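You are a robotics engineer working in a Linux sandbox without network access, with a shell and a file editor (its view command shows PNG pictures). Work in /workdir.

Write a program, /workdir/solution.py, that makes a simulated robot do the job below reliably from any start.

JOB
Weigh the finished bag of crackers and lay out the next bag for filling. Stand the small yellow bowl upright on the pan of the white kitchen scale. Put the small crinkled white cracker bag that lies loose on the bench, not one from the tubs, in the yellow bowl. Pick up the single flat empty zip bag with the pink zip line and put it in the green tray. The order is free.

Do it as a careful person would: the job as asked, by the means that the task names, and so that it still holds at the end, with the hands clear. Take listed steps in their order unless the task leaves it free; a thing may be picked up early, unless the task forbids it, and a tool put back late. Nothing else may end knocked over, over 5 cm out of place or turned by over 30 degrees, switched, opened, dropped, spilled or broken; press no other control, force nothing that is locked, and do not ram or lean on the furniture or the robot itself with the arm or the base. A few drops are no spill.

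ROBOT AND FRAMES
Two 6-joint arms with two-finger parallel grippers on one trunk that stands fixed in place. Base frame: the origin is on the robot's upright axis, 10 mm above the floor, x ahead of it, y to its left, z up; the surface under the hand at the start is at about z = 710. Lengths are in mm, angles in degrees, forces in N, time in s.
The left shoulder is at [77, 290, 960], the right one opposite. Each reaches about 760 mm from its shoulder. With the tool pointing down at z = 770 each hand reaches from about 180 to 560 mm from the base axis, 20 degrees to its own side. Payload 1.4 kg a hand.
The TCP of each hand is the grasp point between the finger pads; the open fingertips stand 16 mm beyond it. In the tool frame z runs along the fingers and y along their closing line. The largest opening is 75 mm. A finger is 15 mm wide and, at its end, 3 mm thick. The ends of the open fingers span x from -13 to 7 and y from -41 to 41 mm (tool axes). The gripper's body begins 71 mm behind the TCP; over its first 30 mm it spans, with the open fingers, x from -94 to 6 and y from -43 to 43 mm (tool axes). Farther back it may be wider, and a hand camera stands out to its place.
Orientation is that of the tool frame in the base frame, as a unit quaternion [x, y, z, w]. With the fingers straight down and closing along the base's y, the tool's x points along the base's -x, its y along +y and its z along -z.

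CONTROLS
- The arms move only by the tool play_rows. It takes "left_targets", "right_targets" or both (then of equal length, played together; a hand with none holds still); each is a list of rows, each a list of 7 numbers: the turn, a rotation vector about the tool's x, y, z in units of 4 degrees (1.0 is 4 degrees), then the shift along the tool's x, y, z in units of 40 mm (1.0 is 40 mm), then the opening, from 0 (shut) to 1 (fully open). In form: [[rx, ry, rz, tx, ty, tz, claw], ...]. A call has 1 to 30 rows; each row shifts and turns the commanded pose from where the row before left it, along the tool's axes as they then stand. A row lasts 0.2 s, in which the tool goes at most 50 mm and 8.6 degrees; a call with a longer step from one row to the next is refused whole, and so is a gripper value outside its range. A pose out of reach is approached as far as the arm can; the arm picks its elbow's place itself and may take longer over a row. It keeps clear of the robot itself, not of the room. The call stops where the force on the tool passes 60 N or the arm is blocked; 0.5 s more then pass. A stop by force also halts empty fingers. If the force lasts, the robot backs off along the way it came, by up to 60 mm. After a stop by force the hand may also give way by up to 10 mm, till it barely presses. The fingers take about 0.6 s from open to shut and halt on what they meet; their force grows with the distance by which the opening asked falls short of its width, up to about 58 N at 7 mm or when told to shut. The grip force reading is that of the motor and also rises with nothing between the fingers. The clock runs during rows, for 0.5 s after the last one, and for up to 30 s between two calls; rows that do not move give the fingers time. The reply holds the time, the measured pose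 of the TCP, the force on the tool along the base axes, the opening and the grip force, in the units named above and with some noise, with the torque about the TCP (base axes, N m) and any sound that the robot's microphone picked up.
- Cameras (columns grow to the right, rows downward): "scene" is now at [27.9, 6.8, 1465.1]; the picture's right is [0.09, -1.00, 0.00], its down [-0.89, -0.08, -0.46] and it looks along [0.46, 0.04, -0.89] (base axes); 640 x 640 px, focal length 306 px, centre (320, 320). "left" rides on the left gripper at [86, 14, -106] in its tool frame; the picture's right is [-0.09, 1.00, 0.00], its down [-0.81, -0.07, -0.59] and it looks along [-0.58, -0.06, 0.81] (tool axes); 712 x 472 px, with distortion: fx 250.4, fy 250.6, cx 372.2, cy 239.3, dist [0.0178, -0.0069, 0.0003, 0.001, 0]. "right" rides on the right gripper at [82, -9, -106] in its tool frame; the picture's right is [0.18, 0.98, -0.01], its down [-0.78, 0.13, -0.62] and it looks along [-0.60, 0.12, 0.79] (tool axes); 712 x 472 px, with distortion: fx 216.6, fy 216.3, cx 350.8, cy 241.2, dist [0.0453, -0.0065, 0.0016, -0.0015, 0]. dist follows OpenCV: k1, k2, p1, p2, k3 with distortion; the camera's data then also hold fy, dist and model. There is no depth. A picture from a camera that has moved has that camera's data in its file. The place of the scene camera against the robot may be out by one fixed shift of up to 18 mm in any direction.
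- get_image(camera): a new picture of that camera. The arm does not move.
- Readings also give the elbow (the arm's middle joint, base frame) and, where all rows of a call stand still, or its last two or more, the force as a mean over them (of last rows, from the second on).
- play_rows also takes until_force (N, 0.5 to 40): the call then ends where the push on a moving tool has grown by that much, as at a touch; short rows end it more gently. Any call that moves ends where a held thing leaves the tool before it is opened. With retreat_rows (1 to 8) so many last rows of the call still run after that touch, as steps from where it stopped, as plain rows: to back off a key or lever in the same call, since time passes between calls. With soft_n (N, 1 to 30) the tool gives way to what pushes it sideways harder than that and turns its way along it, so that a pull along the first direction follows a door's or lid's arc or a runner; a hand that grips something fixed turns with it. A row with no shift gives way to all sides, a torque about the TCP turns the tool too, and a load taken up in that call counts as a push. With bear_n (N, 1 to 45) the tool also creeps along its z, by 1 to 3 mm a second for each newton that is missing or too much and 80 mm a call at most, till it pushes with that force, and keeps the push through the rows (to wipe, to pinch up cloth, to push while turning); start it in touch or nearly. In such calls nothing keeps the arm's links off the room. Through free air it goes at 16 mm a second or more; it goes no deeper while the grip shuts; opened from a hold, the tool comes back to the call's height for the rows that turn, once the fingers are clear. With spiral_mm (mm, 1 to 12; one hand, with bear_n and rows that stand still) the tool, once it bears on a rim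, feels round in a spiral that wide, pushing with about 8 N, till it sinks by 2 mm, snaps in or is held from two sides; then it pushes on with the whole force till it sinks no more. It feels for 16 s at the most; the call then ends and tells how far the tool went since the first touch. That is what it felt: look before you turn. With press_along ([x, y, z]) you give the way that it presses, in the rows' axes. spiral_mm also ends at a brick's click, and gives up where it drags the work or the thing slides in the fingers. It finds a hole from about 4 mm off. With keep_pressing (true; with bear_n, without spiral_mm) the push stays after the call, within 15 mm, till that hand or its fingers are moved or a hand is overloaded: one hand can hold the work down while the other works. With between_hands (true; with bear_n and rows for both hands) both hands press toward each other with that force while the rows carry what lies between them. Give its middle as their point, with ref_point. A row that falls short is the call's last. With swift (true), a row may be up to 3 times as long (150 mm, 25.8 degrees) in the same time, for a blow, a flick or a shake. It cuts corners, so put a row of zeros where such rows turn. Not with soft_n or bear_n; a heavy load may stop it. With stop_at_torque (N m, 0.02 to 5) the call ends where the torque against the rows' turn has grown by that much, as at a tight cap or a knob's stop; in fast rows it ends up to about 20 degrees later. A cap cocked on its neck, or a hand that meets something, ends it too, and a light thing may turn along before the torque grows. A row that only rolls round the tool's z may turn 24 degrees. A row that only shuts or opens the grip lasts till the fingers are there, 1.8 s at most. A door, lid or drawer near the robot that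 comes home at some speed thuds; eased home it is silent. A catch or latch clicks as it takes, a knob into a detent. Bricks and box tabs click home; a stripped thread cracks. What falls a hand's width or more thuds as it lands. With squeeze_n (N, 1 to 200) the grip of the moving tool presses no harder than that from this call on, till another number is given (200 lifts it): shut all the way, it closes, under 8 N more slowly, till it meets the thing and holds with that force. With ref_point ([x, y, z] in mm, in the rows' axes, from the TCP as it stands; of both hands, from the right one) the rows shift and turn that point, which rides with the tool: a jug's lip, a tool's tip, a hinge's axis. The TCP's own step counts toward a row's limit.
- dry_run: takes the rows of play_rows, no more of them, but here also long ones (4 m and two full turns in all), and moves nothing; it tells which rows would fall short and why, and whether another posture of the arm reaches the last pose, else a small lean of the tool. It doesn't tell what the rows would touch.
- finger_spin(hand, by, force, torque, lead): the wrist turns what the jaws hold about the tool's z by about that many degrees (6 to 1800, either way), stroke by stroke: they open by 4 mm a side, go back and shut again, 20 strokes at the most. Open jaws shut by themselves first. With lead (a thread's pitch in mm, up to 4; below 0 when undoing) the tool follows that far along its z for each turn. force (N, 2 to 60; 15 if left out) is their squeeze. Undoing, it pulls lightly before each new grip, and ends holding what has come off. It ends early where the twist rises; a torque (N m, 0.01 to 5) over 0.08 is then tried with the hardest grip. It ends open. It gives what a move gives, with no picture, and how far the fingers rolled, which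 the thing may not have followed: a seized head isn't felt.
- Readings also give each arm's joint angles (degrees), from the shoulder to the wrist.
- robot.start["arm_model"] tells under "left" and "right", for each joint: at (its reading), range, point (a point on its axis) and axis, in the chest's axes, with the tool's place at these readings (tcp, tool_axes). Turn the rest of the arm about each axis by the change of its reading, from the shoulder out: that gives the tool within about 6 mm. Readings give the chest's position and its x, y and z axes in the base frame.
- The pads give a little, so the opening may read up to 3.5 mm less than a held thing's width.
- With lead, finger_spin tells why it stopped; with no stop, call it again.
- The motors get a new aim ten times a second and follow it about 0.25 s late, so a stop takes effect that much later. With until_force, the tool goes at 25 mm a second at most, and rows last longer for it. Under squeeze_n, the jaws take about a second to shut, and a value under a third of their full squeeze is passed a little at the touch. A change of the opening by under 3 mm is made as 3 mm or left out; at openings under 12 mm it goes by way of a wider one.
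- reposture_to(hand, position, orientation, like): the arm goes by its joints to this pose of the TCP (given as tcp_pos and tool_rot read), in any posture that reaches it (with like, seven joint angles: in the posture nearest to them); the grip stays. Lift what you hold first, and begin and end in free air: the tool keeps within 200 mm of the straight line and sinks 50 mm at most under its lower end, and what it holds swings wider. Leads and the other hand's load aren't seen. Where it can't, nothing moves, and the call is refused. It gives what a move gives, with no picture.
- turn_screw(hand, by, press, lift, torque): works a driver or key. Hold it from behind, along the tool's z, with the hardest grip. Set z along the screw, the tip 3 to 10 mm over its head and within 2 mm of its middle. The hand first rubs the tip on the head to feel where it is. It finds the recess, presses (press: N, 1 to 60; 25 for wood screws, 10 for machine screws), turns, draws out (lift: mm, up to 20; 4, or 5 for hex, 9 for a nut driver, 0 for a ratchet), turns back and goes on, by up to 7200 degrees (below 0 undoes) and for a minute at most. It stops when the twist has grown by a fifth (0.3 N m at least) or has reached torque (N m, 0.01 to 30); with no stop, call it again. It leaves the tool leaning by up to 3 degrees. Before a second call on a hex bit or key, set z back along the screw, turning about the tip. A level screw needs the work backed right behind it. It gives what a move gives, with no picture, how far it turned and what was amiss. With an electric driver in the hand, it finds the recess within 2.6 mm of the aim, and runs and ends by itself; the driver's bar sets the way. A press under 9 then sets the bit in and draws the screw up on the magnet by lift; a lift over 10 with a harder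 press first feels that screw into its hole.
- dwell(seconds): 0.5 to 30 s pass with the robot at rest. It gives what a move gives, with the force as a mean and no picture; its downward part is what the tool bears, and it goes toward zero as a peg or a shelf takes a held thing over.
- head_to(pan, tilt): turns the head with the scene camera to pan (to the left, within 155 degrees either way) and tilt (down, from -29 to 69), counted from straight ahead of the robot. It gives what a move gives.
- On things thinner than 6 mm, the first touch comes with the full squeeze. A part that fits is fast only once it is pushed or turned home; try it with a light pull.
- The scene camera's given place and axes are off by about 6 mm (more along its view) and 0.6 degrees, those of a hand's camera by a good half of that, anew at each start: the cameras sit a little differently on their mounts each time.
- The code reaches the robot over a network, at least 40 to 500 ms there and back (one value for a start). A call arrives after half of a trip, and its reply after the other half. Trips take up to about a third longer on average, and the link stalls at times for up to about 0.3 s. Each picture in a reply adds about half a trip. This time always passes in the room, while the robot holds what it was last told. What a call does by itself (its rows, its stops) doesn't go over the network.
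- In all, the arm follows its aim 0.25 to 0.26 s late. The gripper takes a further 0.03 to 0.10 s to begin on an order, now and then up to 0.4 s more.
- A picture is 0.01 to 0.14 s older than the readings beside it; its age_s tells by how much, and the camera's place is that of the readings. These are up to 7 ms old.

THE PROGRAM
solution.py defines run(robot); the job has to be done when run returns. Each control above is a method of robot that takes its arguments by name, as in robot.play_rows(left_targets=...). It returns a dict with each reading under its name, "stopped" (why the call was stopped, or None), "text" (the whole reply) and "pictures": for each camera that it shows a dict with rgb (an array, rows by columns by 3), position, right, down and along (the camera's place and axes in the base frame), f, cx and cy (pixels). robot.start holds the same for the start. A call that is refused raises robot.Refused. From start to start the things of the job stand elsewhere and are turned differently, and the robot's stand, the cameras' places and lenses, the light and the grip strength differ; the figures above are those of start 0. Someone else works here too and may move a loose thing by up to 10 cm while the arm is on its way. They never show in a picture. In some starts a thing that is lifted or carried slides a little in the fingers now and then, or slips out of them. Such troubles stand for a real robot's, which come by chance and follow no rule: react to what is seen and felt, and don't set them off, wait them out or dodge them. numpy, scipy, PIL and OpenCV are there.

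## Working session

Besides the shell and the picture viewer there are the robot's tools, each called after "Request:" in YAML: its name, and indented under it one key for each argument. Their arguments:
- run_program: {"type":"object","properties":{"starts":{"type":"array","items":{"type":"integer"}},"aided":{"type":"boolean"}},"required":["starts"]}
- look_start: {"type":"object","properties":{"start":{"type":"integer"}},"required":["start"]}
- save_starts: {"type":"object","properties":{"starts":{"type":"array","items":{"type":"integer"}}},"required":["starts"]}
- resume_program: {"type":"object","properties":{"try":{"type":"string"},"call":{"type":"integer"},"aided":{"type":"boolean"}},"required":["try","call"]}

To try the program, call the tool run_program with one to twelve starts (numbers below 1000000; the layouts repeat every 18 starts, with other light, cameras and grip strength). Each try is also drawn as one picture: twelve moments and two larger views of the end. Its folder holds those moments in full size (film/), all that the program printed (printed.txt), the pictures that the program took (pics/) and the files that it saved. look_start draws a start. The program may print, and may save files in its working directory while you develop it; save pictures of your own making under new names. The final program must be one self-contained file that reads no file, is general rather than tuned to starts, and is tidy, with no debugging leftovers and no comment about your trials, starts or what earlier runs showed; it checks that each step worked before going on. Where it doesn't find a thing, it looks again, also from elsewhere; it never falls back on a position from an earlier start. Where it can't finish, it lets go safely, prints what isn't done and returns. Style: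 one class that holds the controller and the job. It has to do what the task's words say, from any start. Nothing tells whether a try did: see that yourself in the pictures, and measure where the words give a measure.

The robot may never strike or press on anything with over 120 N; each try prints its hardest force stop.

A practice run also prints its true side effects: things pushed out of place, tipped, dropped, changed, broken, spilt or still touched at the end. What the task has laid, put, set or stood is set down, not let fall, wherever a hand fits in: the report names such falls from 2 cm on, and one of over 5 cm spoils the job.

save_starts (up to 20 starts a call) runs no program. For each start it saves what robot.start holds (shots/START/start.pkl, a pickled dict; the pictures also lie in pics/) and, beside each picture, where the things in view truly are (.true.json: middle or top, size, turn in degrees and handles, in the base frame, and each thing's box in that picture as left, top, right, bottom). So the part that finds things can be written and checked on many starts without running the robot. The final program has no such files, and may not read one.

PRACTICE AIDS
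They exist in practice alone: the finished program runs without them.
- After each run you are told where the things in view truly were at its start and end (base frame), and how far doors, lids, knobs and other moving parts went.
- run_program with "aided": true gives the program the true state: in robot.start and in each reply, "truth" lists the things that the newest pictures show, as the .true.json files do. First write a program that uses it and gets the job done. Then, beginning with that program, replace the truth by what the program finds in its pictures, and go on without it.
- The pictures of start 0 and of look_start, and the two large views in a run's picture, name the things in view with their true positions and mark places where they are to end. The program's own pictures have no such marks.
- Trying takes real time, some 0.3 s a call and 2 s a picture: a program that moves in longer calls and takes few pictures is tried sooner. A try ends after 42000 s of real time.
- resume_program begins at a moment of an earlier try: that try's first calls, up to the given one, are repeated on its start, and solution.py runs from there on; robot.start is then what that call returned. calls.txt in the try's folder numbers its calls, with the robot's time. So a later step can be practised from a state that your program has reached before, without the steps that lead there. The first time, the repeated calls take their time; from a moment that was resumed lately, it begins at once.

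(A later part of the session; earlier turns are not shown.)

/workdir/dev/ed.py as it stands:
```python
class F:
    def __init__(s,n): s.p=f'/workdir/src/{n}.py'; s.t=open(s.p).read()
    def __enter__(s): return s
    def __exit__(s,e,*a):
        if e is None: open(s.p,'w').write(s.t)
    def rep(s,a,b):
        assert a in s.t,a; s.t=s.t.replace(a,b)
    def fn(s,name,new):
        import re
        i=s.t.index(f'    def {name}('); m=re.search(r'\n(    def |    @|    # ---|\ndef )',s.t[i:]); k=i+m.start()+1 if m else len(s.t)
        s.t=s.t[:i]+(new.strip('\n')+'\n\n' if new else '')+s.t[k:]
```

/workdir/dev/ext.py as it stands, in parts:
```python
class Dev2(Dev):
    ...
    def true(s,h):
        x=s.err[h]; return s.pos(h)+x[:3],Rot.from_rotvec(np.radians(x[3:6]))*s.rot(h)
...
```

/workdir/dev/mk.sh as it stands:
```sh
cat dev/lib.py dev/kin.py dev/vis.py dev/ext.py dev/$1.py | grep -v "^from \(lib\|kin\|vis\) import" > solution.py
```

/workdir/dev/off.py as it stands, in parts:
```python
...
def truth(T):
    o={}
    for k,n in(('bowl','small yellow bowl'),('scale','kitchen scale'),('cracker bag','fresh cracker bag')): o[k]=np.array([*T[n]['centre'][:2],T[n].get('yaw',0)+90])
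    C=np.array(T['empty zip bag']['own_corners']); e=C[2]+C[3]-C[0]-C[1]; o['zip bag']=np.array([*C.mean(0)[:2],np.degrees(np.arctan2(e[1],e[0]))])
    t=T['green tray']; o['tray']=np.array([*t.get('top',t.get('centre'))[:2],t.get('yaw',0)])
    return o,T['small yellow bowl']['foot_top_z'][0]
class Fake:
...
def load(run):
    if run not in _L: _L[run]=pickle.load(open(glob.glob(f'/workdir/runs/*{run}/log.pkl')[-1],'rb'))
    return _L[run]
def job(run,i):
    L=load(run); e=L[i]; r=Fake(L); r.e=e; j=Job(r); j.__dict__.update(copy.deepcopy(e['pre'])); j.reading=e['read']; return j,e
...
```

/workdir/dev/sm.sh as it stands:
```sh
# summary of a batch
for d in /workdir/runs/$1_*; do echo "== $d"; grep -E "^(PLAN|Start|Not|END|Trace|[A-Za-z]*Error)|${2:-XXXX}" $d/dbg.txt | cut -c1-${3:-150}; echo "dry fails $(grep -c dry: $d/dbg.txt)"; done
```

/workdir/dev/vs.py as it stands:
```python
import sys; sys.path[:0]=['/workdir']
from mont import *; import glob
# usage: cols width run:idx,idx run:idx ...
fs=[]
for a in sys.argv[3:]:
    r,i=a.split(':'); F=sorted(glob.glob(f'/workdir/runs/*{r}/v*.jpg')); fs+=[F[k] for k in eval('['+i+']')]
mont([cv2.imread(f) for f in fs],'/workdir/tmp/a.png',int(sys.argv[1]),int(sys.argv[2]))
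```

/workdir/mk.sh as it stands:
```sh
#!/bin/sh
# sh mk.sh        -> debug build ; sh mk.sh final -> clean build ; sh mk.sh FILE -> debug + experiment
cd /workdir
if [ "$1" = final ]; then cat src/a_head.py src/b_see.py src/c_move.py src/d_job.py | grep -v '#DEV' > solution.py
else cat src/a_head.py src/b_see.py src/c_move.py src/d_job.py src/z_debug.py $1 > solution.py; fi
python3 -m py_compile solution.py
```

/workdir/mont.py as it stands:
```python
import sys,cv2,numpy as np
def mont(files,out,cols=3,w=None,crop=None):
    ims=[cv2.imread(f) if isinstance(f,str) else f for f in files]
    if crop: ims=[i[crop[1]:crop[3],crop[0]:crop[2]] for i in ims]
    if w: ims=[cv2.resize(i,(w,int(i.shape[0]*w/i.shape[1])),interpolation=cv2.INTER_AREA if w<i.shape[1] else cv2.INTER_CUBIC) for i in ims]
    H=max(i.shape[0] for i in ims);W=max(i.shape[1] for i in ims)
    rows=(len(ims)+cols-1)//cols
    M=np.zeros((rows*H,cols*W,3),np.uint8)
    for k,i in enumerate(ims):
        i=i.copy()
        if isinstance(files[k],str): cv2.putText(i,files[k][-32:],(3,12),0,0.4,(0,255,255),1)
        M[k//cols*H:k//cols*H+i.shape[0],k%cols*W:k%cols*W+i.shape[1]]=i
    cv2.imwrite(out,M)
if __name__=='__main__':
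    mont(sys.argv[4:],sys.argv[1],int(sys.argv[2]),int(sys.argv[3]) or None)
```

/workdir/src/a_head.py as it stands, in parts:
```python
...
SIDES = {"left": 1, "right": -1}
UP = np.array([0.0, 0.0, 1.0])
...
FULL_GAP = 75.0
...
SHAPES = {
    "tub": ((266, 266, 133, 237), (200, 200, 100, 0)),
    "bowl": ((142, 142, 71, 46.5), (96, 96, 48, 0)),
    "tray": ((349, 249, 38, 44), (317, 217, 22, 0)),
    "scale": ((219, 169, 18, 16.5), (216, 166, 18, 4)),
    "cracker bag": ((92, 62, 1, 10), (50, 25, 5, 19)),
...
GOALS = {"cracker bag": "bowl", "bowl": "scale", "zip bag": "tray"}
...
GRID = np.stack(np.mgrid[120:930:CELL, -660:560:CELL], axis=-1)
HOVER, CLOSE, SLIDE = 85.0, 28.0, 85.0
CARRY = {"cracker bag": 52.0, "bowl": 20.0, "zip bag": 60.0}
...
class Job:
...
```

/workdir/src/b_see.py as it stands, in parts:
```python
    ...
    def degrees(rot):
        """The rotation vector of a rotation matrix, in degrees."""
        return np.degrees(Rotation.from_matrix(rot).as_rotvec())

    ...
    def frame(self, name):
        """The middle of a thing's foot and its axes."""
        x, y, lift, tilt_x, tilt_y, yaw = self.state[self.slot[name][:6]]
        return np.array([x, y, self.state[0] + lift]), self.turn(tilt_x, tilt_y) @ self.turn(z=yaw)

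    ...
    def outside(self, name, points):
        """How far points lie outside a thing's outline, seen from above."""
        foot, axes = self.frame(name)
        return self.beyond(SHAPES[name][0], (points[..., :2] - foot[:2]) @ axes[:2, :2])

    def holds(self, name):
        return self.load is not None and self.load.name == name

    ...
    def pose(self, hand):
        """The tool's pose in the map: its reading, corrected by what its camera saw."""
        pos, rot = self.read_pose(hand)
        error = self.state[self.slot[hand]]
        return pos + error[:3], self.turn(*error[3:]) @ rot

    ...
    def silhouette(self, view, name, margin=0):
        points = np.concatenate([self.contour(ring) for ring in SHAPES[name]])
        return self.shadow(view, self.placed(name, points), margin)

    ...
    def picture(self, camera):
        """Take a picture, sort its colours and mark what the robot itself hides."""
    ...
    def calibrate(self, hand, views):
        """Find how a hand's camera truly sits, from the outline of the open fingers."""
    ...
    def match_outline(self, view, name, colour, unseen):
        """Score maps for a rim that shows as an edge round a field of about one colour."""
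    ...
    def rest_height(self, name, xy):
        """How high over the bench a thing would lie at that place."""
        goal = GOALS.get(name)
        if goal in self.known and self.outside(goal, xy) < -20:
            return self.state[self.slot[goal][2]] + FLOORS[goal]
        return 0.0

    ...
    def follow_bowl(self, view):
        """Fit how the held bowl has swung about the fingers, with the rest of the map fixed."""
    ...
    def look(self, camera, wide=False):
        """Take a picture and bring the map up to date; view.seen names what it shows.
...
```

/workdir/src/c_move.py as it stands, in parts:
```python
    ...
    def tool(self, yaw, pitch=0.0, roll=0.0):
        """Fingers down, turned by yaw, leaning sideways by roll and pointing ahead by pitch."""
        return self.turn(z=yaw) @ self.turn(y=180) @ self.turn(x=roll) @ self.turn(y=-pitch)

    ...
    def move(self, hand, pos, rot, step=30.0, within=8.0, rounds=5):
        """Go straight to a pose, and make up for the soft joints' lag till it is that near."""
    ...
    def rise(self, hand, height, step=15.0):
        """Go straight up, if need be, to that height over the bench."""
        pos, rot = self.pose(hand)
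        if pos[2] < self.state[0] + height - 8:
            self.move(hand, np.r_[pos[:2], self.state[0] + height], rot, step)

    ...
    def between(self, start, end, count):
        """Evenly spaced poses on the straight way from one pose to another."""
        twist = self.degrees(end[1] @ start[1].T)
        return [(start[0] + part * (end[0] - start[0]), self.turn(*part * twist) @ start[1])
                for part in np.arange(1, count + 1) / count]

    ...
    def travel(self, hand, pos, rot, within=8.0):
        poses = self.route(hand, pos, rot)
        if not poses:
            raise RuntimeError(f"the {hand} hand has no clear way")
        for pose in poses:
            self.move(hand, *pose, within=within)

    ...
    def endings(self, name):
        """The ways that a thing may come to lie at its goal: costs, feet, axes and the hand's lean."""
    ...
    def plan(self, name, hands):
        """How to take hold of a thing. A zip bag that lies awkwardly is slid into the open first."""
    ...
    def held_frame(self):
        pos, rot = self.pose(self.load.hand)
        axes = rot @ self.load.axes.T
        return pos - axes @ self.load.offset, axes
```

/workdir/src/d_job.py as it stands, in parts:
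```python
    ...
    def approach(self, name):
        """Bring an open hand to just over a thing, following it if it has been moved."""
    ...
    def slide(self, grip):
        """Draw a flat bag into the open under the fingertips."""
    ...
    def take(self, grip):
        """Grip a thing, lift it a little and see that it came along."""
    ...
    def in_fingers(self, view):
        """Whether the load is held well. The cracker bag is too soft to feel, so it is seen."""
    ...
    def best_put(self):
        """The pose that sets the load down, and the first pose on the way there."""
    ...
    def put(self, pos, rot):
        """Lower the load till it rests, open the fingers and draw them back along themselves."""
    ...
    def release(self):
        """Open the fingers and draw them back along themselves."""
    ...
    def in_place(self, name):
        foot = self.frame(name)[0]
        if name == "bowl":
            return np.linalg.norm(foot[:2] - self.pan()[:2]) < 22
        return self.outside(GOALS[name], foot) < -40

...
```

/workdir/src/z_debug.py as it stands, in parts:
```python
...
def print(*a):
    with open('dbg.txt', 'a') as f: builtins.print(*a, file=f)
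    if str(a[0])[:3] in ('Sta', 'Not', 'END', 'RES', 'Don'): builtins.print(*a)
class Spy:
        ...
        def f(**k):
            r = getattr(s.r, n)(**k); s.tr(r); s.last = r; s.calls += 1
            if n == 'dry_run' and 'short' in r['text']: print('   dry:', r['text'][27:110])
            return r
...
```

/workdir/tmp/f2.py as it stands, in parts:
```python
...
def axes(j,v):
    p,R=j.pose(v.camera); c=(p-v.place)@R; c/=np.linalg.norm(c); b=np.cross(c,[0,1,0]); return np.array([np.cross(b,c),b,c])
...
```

```bash
cd /workdir && cat > tmp/mc.py <<'E'
import sys,json; sys.path.insert(0,'/workdir/dev')
from off import *
Job.reaches=lambda *a:True
rng=np.random.default_rng(int(sys.argv[1]))
def base(k):
    S=pickle.load(open(f'/workdir/shots/{k}/start.pkl','rb'))
    r=Fake([{'read':S}]); r.e={'pic':S['pictures']['scene']}; j=Job(r); v=j.look('scene',True)
    T={o['name']:o for f in glob.glob(f'/workdir/shots/{k}/pics/*.true.json') for o in (lambda d: d if isinstance(d,list) else d['things'])(json.load(open(f)))}
    P,z=truth(T); j.state[0]=z
    for n in P: j.state[j.slot[n]]=[*P[n][:2],0,0,0,P[n][2],0,0]
    j.known=set(SHAPES); j.first_place={n:j.frame(n)[0][:2] for n in SHAPES}
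    j.reading=dict(S)
    for h,s in SIDES.items(): j.reading[h+'_tcp_pos']=[270,460*s,1000]; j.reading[h+'_tool_rot']=[0,1,0,0]
    return j,T
if __name__=='__main__':
  for k in range(int(sys.argv[2]),int(sys.argv[3])):
    j,T=base(k)
    print(k,' '.join(f"{n[:2]}{j.state[j.slot[n][[0,1,5]]].round().astype(int).tolist()}" for n in SHAPES),flush=True)
  print({n:(o.get('centre',o.get('top')),o.get('size')) for n,o in T.items()})
E
python3 tmp/mc.py 0 0 18 2>&1 | tail -20
```

```text
0 tu[651, 102, -90] bo[313, 155, 132] tr[599, -285, 136] sc[452, 270, 139] cr[383, -12, -14] zi[473, -100, 83]
1 tu[652, 31, -90] bo[333, 134, 9] tr[583, -327, -49] sc[495, 231, 128] cr[426, -34, 102] zi[470, -142, 78]
2 tu[703, -7, -90] bo[310, 29, 253] tr[621, -372, -48] sc[536, 175, 128] cr[472, -84, -48] zi[506, -188, 79]
3 tu[682, 88, -90] bo[220, 85, 60] tr[609, -290, 130] sc[510, 241, 137] cr[424, -23, 105] zi[488, -122, 82]
4 tu[718, 136, -90] bo[320, 150, 223] tr[700, -219, 145] sc[552, 298, 123] cr[439, 14, 65] zi[560, -64, 87]
5 tu[693, 202, -90] bo[348, 199, -56] tr[619, -284, -49] sc[550, 258, 135] cr[406, -12, -1] zi[508, -97, 77]
Traceback (most recent call last):
  File "/workdir/tmp/mc.py", line 17, in <module>
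    j,T=base(k)
        ~~~~^^^
  File "/workdir/tmp/mc.py", line 9, in base
    P,z=truth(T); j.state[0]=z
        ~~~~~^^^
  File "/workdir/dev/off.py", line 8, in truth
    for k,n in(('bowl','small yellow bowl'),('scale','kitchen scale'),('cracker bag','fresh cracker bag')): o[k]=np.array([*T[n]['centre'][:2],T[n].get('yaw',0)+90])
                                                                                                                            ~^^^
KeyError: 'kitchen scale'
```

```bash
cd /workdir && grep -E "LOOK|PLAN|mv" runs/020_start22/dbg.txt | cut -c1-170 | sed -n 1,32p; ls runs/020_start22; cat runs/020_start22/printed.txt | head -20
```

```text
  mv l [270. 460. 285.] [-0.  0. -0.] x1 err [-0.1  0.4 -1. ] [0.7 0.  0.2] F[-3. -2. -2.] g74.9
  mv r [ 270. -460.  285.] [-0.  0. -0.] x1 err [-1.5 -1.3 -1.3] [-0.3  0.1 -0. ] F[-4.  4. -4.] g74.9
8 LOOK 0 scene z723 e[ 3.9  1.2 -3.8 -0.   0.1  0. ] bo(322,144,-87) tu(726,143,-90) sc(556,294,-57) tr(707,-229,-35) cr(443,7,65) zi(565,-72,-92)
PLAN cracker bag right cost 1.8 off [ 0.   0.  19.5] ypr [65. 24. -0.] loc [-0. 24. -0.] {'be': 49, 'bo': 48, 'cr': 6} 2.2s
  mv r [428. -25.  97.] [65. 24. -0.] x1 err [ 0.7 -0.9  7.4] [-0.  -0.3 -0.7] F[-8. -5.  1.] g74.9
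16 LOOK 1 right z731 e[ 1.3 -6.8 -2.9 -2.4  3.3 -1.5] bo(319,156,-88) sc(553,307,-56) cr(440,20,65) zi(561,-58,-92)
  mv r [425. -11.  97.] [65. 24. -0.] x1 err [ 0.3  0.7 -6.8] [-0.2  0.6  0.2] F[ 2.  1. -1.] g74.9
20 LOOK 2 right z731 e[ 1.4 -7.  -5.1 -2.5  3.3 -1.5] bo(319,156,-88) sc(552,306,-56) cr(439,20,65) zi(561,-58,-92)
  mv r [435.  10.  45.] [65. 24. -0.] x2 err [0.  0.1 0.2] [0.2 0.  0.2] F[-4. -3.  1.] g74.9
23 LOOK 3 right z731 e[ 1.8 -7.4 -4.9 -2.6  3.2 -1.4] bo(319,156,-88) sc(552,306,-56) cr(439,20,65) zi(561,-58,-92)
  mv r [439.  20.  19.] [65. 24. -0.] x4 err [-0.8 -0.9 -3.3] [-0.1  0.4 -0.1] F[ 4.  3. -1.] g74.9
  mv r [438.  18.  47.] [65. 24. -0.] x1 err [-3.9 -2.4 -4.7] [-0.3  0.3 -0. ] F[ 1.  1. -3.] g44.2
37 LOOK 4 right z731 e[ 1.1 -7.5 -5.9 -2.7  3.2 -1.3] bo(319,156,-88) sc(552,306,-56) zi(561,-58,-92)
  mv r [434.  16.  80.] [65. 23. -0.] x1 err [ 0.2 -0.5  1.2] [-0.1  0.1  0. ] F[ 0.  0. -3.] g44.2
40 LOOK 5 scene z731 e[ 3.7 11.1  1.   0.1  0.2  0.2] bo(319,156,-87) tu(720,157,-90) sc(552,306,-56) tr(703,-213,-34)
40 LOOK 6 right z731 e[ 0.9 -7.  -5.7 -2.7  3.3 -1.3] bo(319,156,-88) zi(561,-58,-92)
  mv r [376.  86.  80.] [63. 23. -0.] x3 err [1.9 1.1 1.2] [ 0.5 -0.5 -0.1] F[-1. -0.  0.] g44.2
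47 LOOK 7 scene z731 e[ 3.9 11.   0.6  0.1  0.2  0.2] bo(386,156,-82) tu(720,157,-90) sc(552,306,-57) tr(703,-213,-34)
47 LOOK 8 right z731 e[ 2.  -9.2 -4.9 -3.3  2.9 -1.5] zi(561,-58,-92)
  mv r [386. 156.  80.] [60. 24. -0.] x1 err [-1.  -0.9 -2.8] [-0.3  0.6  0.1] F[2. 3. 1.] g44.2
52 LOOK 9 scene z731 e[ 3.6 11.1  0.6  0.1  0.1  0.2] tu(720,157,-90) sc(552,306,-57) tr(703,-214,-34)
52 LOOK 10 right z731 e[ 3.7 -7.6 -6.  -4.6  2.5 -1.6] bo(386,156,-74) sc(552,306,-56)
  mv r [386. 156.  54.] [60. 24. -0.] x3 err [-1.1 -1.2 -4.9] [-0.6  0.2  0. ] F[-1. -2. -2.] g44.2
  mv r [386. 156.  28.] [60. 24. -0.] x2 err [-1.3  1.2 -0.1] [ 0.5  0.1 -0.1] F[-6. -9.  3.] g44.2
  mv r [375. 140.  68.] [60. 24. -0.] x2 err [-1.7 -2.5 -1.1] [-0.4  0.2 -0.2] F[ 4.  7. -1.] g64.2
  mv r [373. 137. 105.] [60. 24. -0.] x1 err [-0.4 -1.7 -2.1] [-0.1  0.1  0. ] F[ 2.  2. -2.] g64.2
  mv r [ 270. -460.  269.] [-0.  0. -0.] x1 err [3.3 3.5 0.8] [ 1.1 -0.7  0.3] F[-4.  3. -3.] g64.2
77 LOOK 11 scene z731 e[ 3.8 11.3  1.1  0.   0.2  0.3] bo(386,155,-72) tu(719,157,-90) sc(551,306,-56) tr(703,-213,-34) cr(392,150,60 h9 t0,0) zi(561,-58,-92)
PLAN bowl left cost 1.0 off [-63.   0.  40.] ypr [18.  0. 30.] loc [90.  0. 30.] {'bo': -12, 'sc': 50, 'cr': 24} 2.5s
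  mv l [353. 255. 114.] [18.  0. 30.] x1 err [ 1.9 -1.5  5.7] [-0.2 -0.6 -0.2] F[3. 1. 1.] g32.5
83 LOOK 12 left z730 e[-2.9  3.7  2.   1.1 -3.2 -1.5] bo(388,152,-69) sc(553,303,-57) cr(392,141,60 h9 t0,0) zi(562,-60,-92)
  mv l [360. 224.  64.] [20.  0. 30.] x1 err [-0.6 -0.2  1.1] [-0.6 -0.  -0.2] F[-1.  1.  1.] g32.5
calls.txt
dbg.txt
film
film.png
log.pkl
pics
printed.txt
solution.py
v000.jpg
v001.jpg
v002.jpg
v003.jpg
v004.jpg
v005.jpg
v006.jpg
v007.jpg
v008.jpg
v009.jpg
v010.jpg
v011.jpg
v012.jpg
v013.jpg
v014.jpg
v015.jpg
v016.jpg
v017.jpg
v018.jpg
v019.jpg
v020.jpg
v021.jpg
v022.jpg
v023.jpg
v024.jpg
v025.jpg
v026.jpg
v027.jpg
v028.jpg
v029.jpg
v030.jpg
v031.jpg
v032.jpg
v033.jpg
v034.jpg
END time 233.4 calls 146
```

```bash
cd /workdir && for s in 18 19 22 23; do echo $s; grep -E "LOOK|PLAN" runs/020_start$s/dbg.txt | awk '/PLAN/{print "\n" $2; next}{printf "%s%s%s%s%s ", $3, substr($4,1,1), ($0~/bo\(/?"B":""), ($0~/sc\(/?"S":""), ($0~/tr\(/?"T":"")}'; echo; done; python3 dev/vs.py 3 600 020_start23:25,27,28,35,37,38
```

```text
18
0sBST 
cracker
1lBS 2lBS 3lS 4sBT 5lBS 6sBT 7lBS 8sT 9lBS 10sBST 
bowl
11lBS 12lBS 13lS 14sT 15lS 16sST 17lS 18sST 19lS 20sBST 
zip
21r 22r 23r 24sBS 25r 26sBS 27r 28sBST 29r 30sBST 
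19
0sBST 
cracker
1lB 2l 3l 4l 5sBT 6l 7sBT 8lB 9sT 10lBS 11sBST 
bowl
12lBS 13lBS 14lS 15sT 16lS 17sST 18lS 19sST 20lS 21sBST 
zip
22r 23r 24sBST 
zip
25rS 26rS 27rS 28sBST 29rS 30sBS 31r 32sBST 33r 34sBST 35r 36sBST 
22
0sBST 
cracker
1rBS 2rBS 3rBS 4rBS 5sBST 6rB 7sBST 8r 9sST 10rBS 11sBST 
bowl
12lBS 13lB 14l 15sST 16l 17sST 18lS 19sST 20lS 21sBST 
zip
22r 23r 24sBST 
zip
25rBS 26rS 27rS 28sBST 29rS 30sBS 31r 32sBST 33r 34sBST 
23
0sBST 
cracker
1lBS 2lS 3lS 4sBT 5lBS 6sBT 7lBS 8sT 9lB 10sBST 
bowl
11lS 12sBST 
bowl
13lS 14sBST 
bowl
15lS 16sBST 
zip
17rS 18rS 19sBST 
zip
20rS 21rS 22rS 23sBS 24rS 25sBS 26r 27sBST 28r 29sBST 
bowl
30lBS 31lB 32l 33sST 34l 35sST 36l 37sST 38lS 39sBST 
```

View /workdir/tmp/a.png

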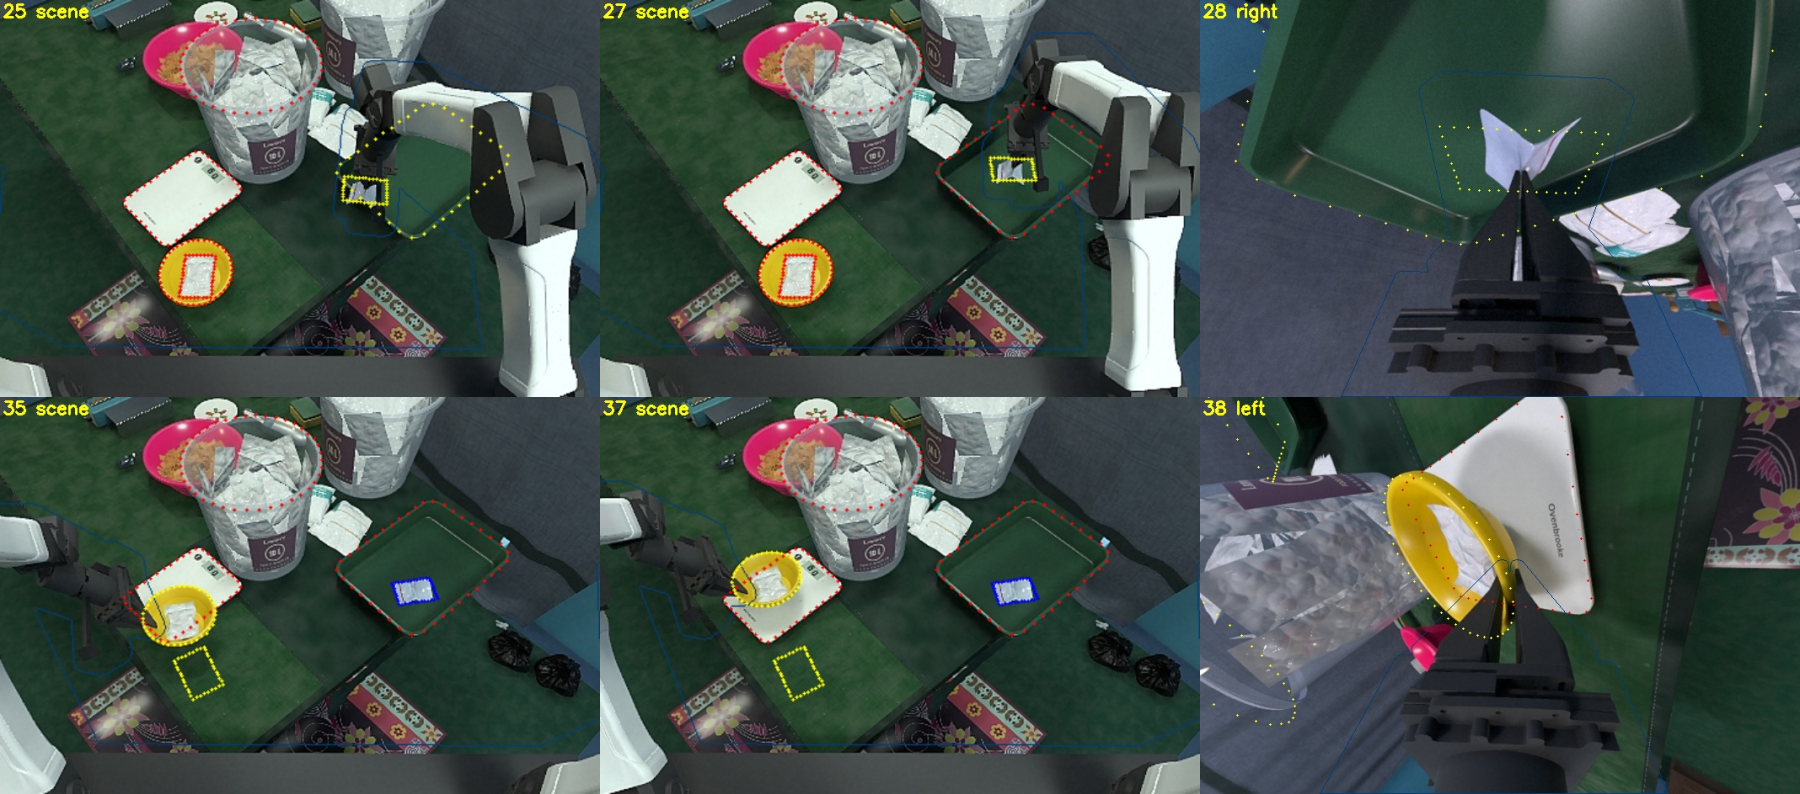

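```bash
cd /workdir && cat > tmp/mv.py <<'E'
import sys; sys.path.insert(0,'/workdir/dev')
from off import *
rng=np.random.default_rng(0)
for run in sys.argv[1:]:
    L=load(run)
    for i,e in enumerate(L[:-2]):
        ld=e['pre']['load']
        if ld and e['cam']=='scene' and L[i+2]['pre']['load'] is None:
            g=GOALS[ld.name]; out=[]
            for t in range(5):
                j,_=job(run,i); sl=j.slot[g]; true=j.state[sl[:2]].copy()
                a=rng.uniform(0,6.28); d=rng.uniform(30,100); j.state[sl[:2]]+=d*np.array([np.cos(a),np.sin(a)]); j.state[sl[5]]+=rng.uniform(-15,15)
                v=j.look('scene'); e1=np.linalg.norm(j.state[sl[:2]]-true); j.robot.e=L[i+1]; w=j.look(L[i+1]['cam'])
                out.append(f"{d:.0f}:{'S' if g in v.seen else '-'}{v.spots[g].score:.2f},{e1:.0f} {'W' if g in w.seen else '-'}{np.linalg.norm(j.state[sl[:2]]-true):.0f}")
            print(run,i,g,' | '.join(out),flush=True)
E
(python3 tmp/mv.py 020_start18 020_start19 > tmp/1.txt 2>&1 & python3 tmp/mv.py 020_start22 020_start23 > tmp/2.txt 2>&1; wait); cat tmp/1.txt tmp/2.txt
```

```text
020_start18 8 bowl 49:-0.16,49 W0 | 87:-0.16,87 W1 | 81:-0.16,81 W0 | 87:-0.16,87 W1 | 32:-0.16,32 W0
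020_start18 18 scale 90:S0.91,0 W0 | 60:S0.91,0 W0 | 77:S0.91,0 W0 | 57:S0.91,0 W0 | 78:S0.91,0 W0
020_start18 28 tray 57:S0.77,0 -0 | 67:S0.78,0 -0 | 92:S0.78,0 -0 | 70:S0.78,0 -0 | 54:S0.77,0 -0
020_start19 9 bowl 46:-0.10,46 W3 | 88:-0.10,88 W4 | 91:-0.10,91 W4 | 41:-0.10,41 W4 | 46:-0.10,46 W3
020_start19 19 scale 44:S0.82,1 W1 | 51:S0.82,1 W0 | 96:S0.84,1 W1 | 74:S0.84,1 W1 | 97:S0.84,1 W1
020_start19 34 tray 73:S0.79,10 -10 | 62:S0.74,10 -10 | 67:S0.79,10 -10 | 81:S0.79,10 -10 | 38:S0.76,10 -10
020_start22 9 bowl 49:-0.09,49 W2 | 87:-0.09,87 W1 | 81:-0.09,81 W2 | 87:-0.09,87 W2 | 32:-0.09,32 W2
020_start22 19 scale 90:S0.50,0 W1 | 60:S0.50,0 W1 | 77:S0.50,0 W1 | 57:S0.50,0 W1 | 78:S0.50,0 W1
020_start22 32 tray 57:S0.38,1 -1 | 67:-0.41,67 -67 | 92:-0.41,92 -92 | 70:S0.35,1 -1 | 54:S0.37,1 -1
020_start23 8 bowl 46:-0.12,46 W1 | 88:-0.12,88 W1 | 91:-0.12,91 W1 | 41:-0.12,41 W1 | 46:-0.12,46 W1
020_start23 27 tray 44:S0.71,1 -1 | 51:S0.72,0 -0 | 96:S0.72,1 -1 | 74:S0.72,1 -1 | 97:S0.72,0 -0
020_start23 37 scale 73:S0.77,0 W0 | 62:S0.77,0 W0 | 67:S0.77,0 W0 | 81:S0.77,0 W0 | 38:S0.77,0 W0
```

```bash
cd /workdir && grep -E "LOOK.*scene" runs/020_start19/dbg.txt | sed -E 's/.*LOOK ([0-9]+).*(tr\([^)]*\)).*/\1 \2/' | cut -c1-30 | tr '\n' ' '; cat > tmp/tr.py <<'E'
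import sys; sys.path.insert(0,'/workdir/dev')
from off import *
for run in sys.argv[1:]:
    L=load(run); out=[]
    for i,e in enumerate(L):
        ld=e['pre']['load']
        if ld and ld.name=='zip bag':
            j,_=job(run,i); v=j.look(e['cam']); un=v.hidden|j.silhouette(v,'tub',3)|j.silhouette(v,'bowl',3)
            sc=j.match_outline(v,'tray',v.green,un); away=np.linalg.norm(GRID-j.frame('tray')[0][:2],axis=-1); m=np.max(list(sc.values()),0)
            out.append(f"{i}{e['cam'][0]} {m[away<15].max():.2f}/{m[(away>35)&(away<170)].max():.2f}")
    print(run,' | '.join(out))
E
echo; (python3 tmp/tr.py 020_start18 020_start19 018_start30 > tmp/1.txt 2>&1 & python3 tmp/tr.py 020_start22 020_start23 > tmp/2.txt 2>&1; wait); cat tmp/1.txt tmp/2.txt;  python3 dev/vs.py 3 600 020_start22:30,32,33 020_start19:32,34,35
```

```text
0 tr(585,-324,-48) 5 tr(582,-337,-49) 7 tr(582,-337,-49) 9 tr(581,-337,-49) 11 tr(580,-338,-49) 15 tr(581,-337,-49) 17 tr(581,-337,-49) 19 tr(581,-337,-49) 21 tr(581,-337,-49) 24 tr(581,-336,-49) 28 tr(576,-337,-59) 181 LOOK 30 scene z721 e[ 2.9  32 tr(573,-341,-55) 34 tr(580,-337,-49) 36 tr(581,-337,-49) 
020_start18 23r 0.28/0.52 | 24s 0.11/0.36 | 25r 0.48/0.51 | 26s 0.27/0.22 | 27r 0.34/0.50 | 28s 0.78/0.63 | 29r 0.31/0.34
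020_start19 27r 0.45/0.46 | 28s 0.24/0.40 | 29r 0.61/0.48 | 30s 0.18/0.25 | 31r 0.63/0.49 | 32s 0.40/0.32 | 33r 0.62/0.50 | 34s 0.79/0.64 | 35r 0.53/0.50
018_start30 26r 0.33/0.35 | 27r 0.32/0.35 | 31r 0.26/0.34 | 32s 0.12/0.39 | 33r 0.26/0.30 | 34s 0.33/0.35 | 35r 0.38/0.50 | 36s 0.79/0.59 | 37r 0.51/0.40
020_start22 27r 0.69/0.50 | 28s 0.29/0.30 | 29r 0.69/0.51 | 30s 0.04/0.22 | 31r 0.66/0.44 | 32s 0.41/0.36 | 33r 0.71/0.54
020_start23 22r 0.68/0.60 | 23s 0.15/0.32 | 24r 0.71/0.53 | 25s 0.12/0.21 | 26r 0.63/0.57 | 27s 0.72/0.60 | 28r 0.61/0.53
```

View /workdir/tmp/a.png

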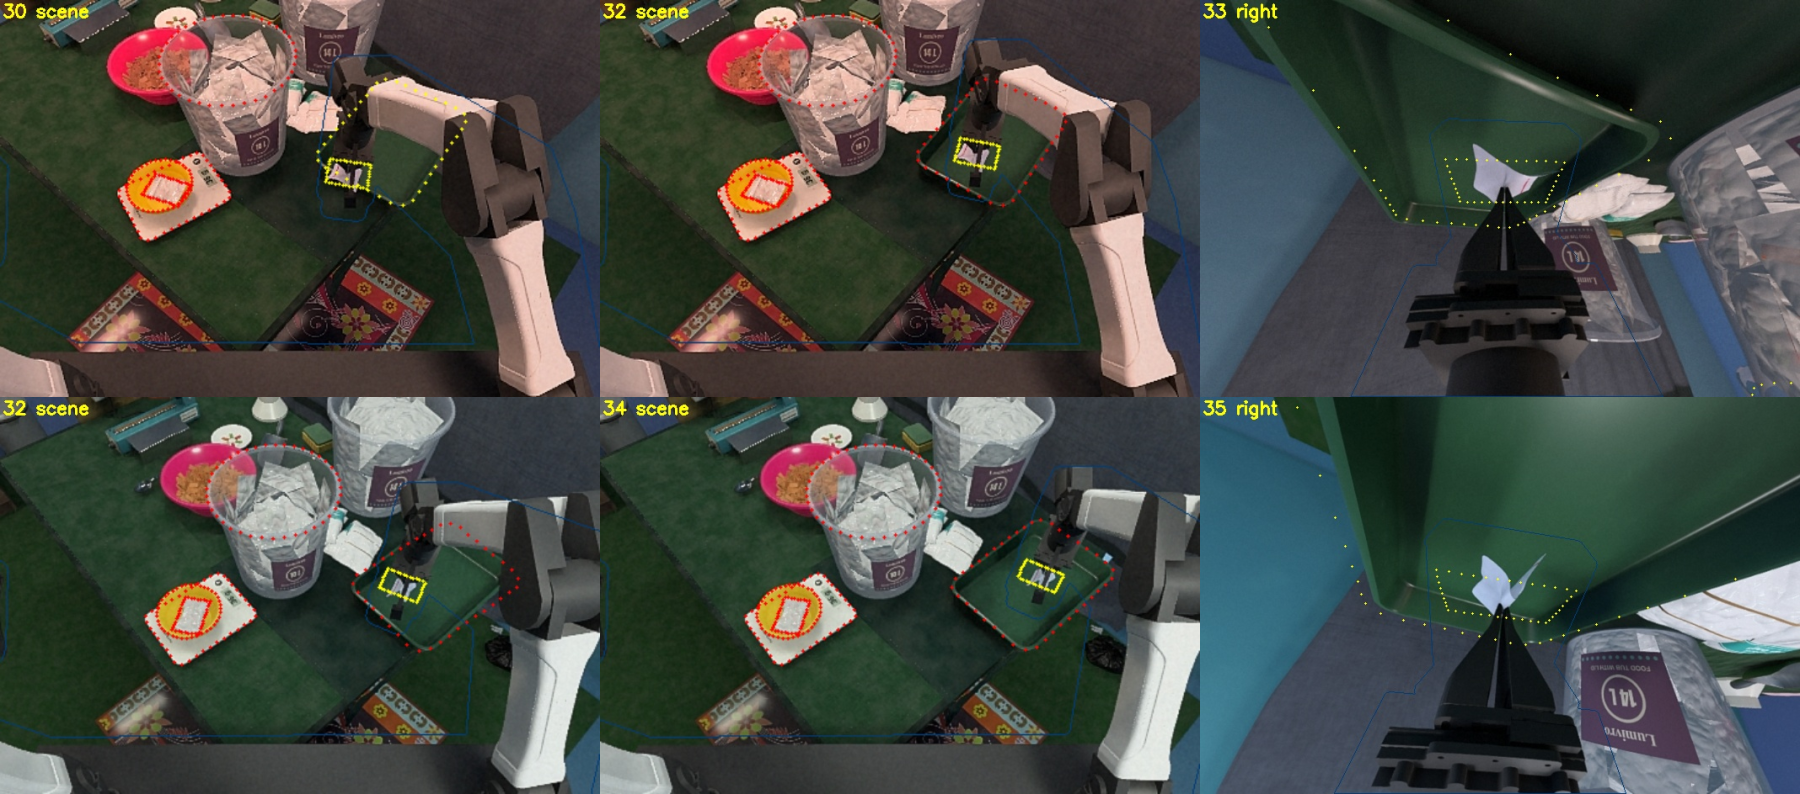

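```bash
cd /workdir && rm -rf tmp/src_v2 && cp -r src tmp/src_v2 && python3 - <<'E'
import sys; sys.path.insert(0,'dev')
from ed import F
with F('a_head') as f:
    f.rep("        self.slid = False\n","        self.slid = False\n        self.tried = []\n")
with F('c_move') as f:
    f.rep("""        for k in np.argsort(cost)[:25 if""","""        for old in self.tried:
            if (old.name, old.hand, old.slide) == (name, hand, slide):
                cost += np.linalg.norm(self.degrees(turns @ old.axes.T), axis=1) < 20
        for k in np.argsort(cost)[:25 if""")
with F('d_job') as f:
    f.rep("""        grip = self.plan(name, SIDES)
""","""        grip = self.plan(name, SIDES)
        self.tried.append(grip)
""")
    f.fn('check_load','''
    def check_load(self):
        """See that the load is still held; returns what else the hand's camera shows."""
        view = self.look(self.load.hand)
        if not self.in_fingers(view):
            raise RuntimeError(f"the {self.load.name} is not held")
        if self.holds("bowl"):
            self.follow_bowl(view)
        return view.seen
''')
    f.fn('carry','''
    def carry(self):
        """Take the load low over the bench to its goal, looking again on the way."""
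        name, hand = self.load.name, self.load.hand
        level = self.endings(name)[1][0, 2] - self.state[0]
        self.rise(hand, level + self.load.offset[2] + CARRY[name], step=10)
        stood_aside = False
        for _ in range(12):
            seen = self.look("scene").seen + self.check_load()
            pos, rot, toward = self.best_put()
            here = self.pose(hand)
            left = max(np.linalg.norm(pos[:2] - here[0][:2]), 2 * np.linalg.norm(self.degrees(rot @ here[1].T)))
            if left > 14:
                stop, turned = self.between(here, toward, 1 + int(left / 130))[0]
                self.move(hand, np.r_[stop[:2], toward[0][2]], turned, step=20, within=6)
            elif GOALS[name] in seen or stood_aside:
                return pos, rot
            else:
                self.travel(hand, here[0] + [-30, 110 * SIDES[hand], 0], here[1])
                stood_aside = True
                if GOALS[name] not in self.look("scene", wide=True).seen:
                    break
        raise RuntimeError(f"the {GOALS[name]} is not where it was")
''')
    f.fn('let_go','''
    def carry_back(self):
        """Take the load to the first free place on the way it came."""
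        foot = self.held_frame()[0]
        pos, rot = self.pose(self.load.hand)
        for place in np.linspace(foot, self.load.home, 12):
            if all(self.outside(other, place) > 65 for other in self.known - {self.load.name}):
                break
        self.move(self.load.hand, pos + (place - foot) * [1, 1, 0], rot, step=15)

    def let_go(self):
        """Set down what a hand may still hold, and open it."""
        grip = self.load
        held = self.in_fingers(self.look(grip.hand))
        if held or grip.name == "cracker bag":
            self.attempt(self.carry_back)
            foot = self.held_frame()[0]
            pos, rot = self.pose(grip.hand)
            # A bag that has slipped may hang at the fingertips or lie under them.
            drop = foot[2] - self.state[0] - self.rest_height(grip.name, foot) - (2 if held else 22)
            self.attempt(self.move, grip.hand, pos - drop * UP, rot, step=8, within=5, rounds=2)
        self.release()
''')
    f.fn('survey','''
    def attempt(self, step, *args, **options):
        """Do a step as far as it goes."""
        try:
            step(*args, **options)
        except (RuntimeError, self.robot.Refused) as trouble:
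            print(f"Stopped a step: {trouble}")

    def prepare(self):
        """Face the bench, park the hands and find how their cameras sit."""
        self.reading = self.robot.head_to(pan=0, tilt=64)
        for hand in SIDES:
            first = self.picture(hand)
            self.attempt(self.park, hand)
            self.calibrate(hand, [first, self.picture(hand)])

    def survey(self):
        """Look over the bench, also with the hands if the head misses a thing; returns what was seen."""
        seen = set(self.look("scene", wide=True).seen)
        for hand, x, y, yaw in LOOKOUTS:
            if len(seen) < len(SHAPES):
                self.gap[hand] = FULL_GAP
                self.attempt(self.travel, hand, np.array([x, y, self.state[0] + 250]), self.tool(yaw), within=30)
                seen.update(self.look(hand, wide=True).seen)
                self.attempt(self.park, hand)
        return seen

    def deliver(self, name):
        """Bring a thing to its goal, or first to where it can be gripped."""
        grip = self.approach(name)
        if grip.slide:
            self.slide(grip)
        else:
            self.take(grip)
            self.put(*self.carry())
''')
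    f.fn('work','''
    def work(self):
        self.prepare()
        tries = dict.fromkeys(GOALS, 0)
        while True:
            seen = self.survey()
            sighted = [name for name in GOALS if {name, GOALS[name]} <= seen]
            ready = [name for name in sighted if not self.in_place(name) and tries[name] < MOST_TRIES]
            if not ready:
                break
            name = min(ready, key=lambda other: tries[other] // 3)
            tries[name] += 1
            self.attempt(self.deliver, name)
            if self.load:
                self.attempt(self.let_go)
            for hand in SIDES:
                self.attempt(self.park, hand)
        for name, goal in GOALS.items():
            if name not in sighted or not self.in_place(name):
                print(f"Not done: the {name} is not seen at the {goal}.")

''')
    f.rep("\n\ndef run(robot)","\n\n\ndef run(robot)")
with F('a_head') as f:
    f.rep("HOVER, CLOSE,","""LOOKOUTS = (("right", 390, -150, 10), ("left", 370, 230, -10), ("right", 420, -320, -10))  # x, y, yaw
MOST_TRIES = 6
HOVER, CLOSE,""")
with F('z_debug') as f: f.rep("'Sta'","'Sto'")
E
sed -i 's/|Start|/|Stop|/' dev/sm.sh; sh mk.sh; tail -8 src/d_job.py
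```

```text
        for name, goal in GOALS.items():
            if name not in sighted or not self.in_place(name):
                print(f"Not done: the {name} is not seen at the {goal}.")



def run(robot):
    Job(robot).work()
```

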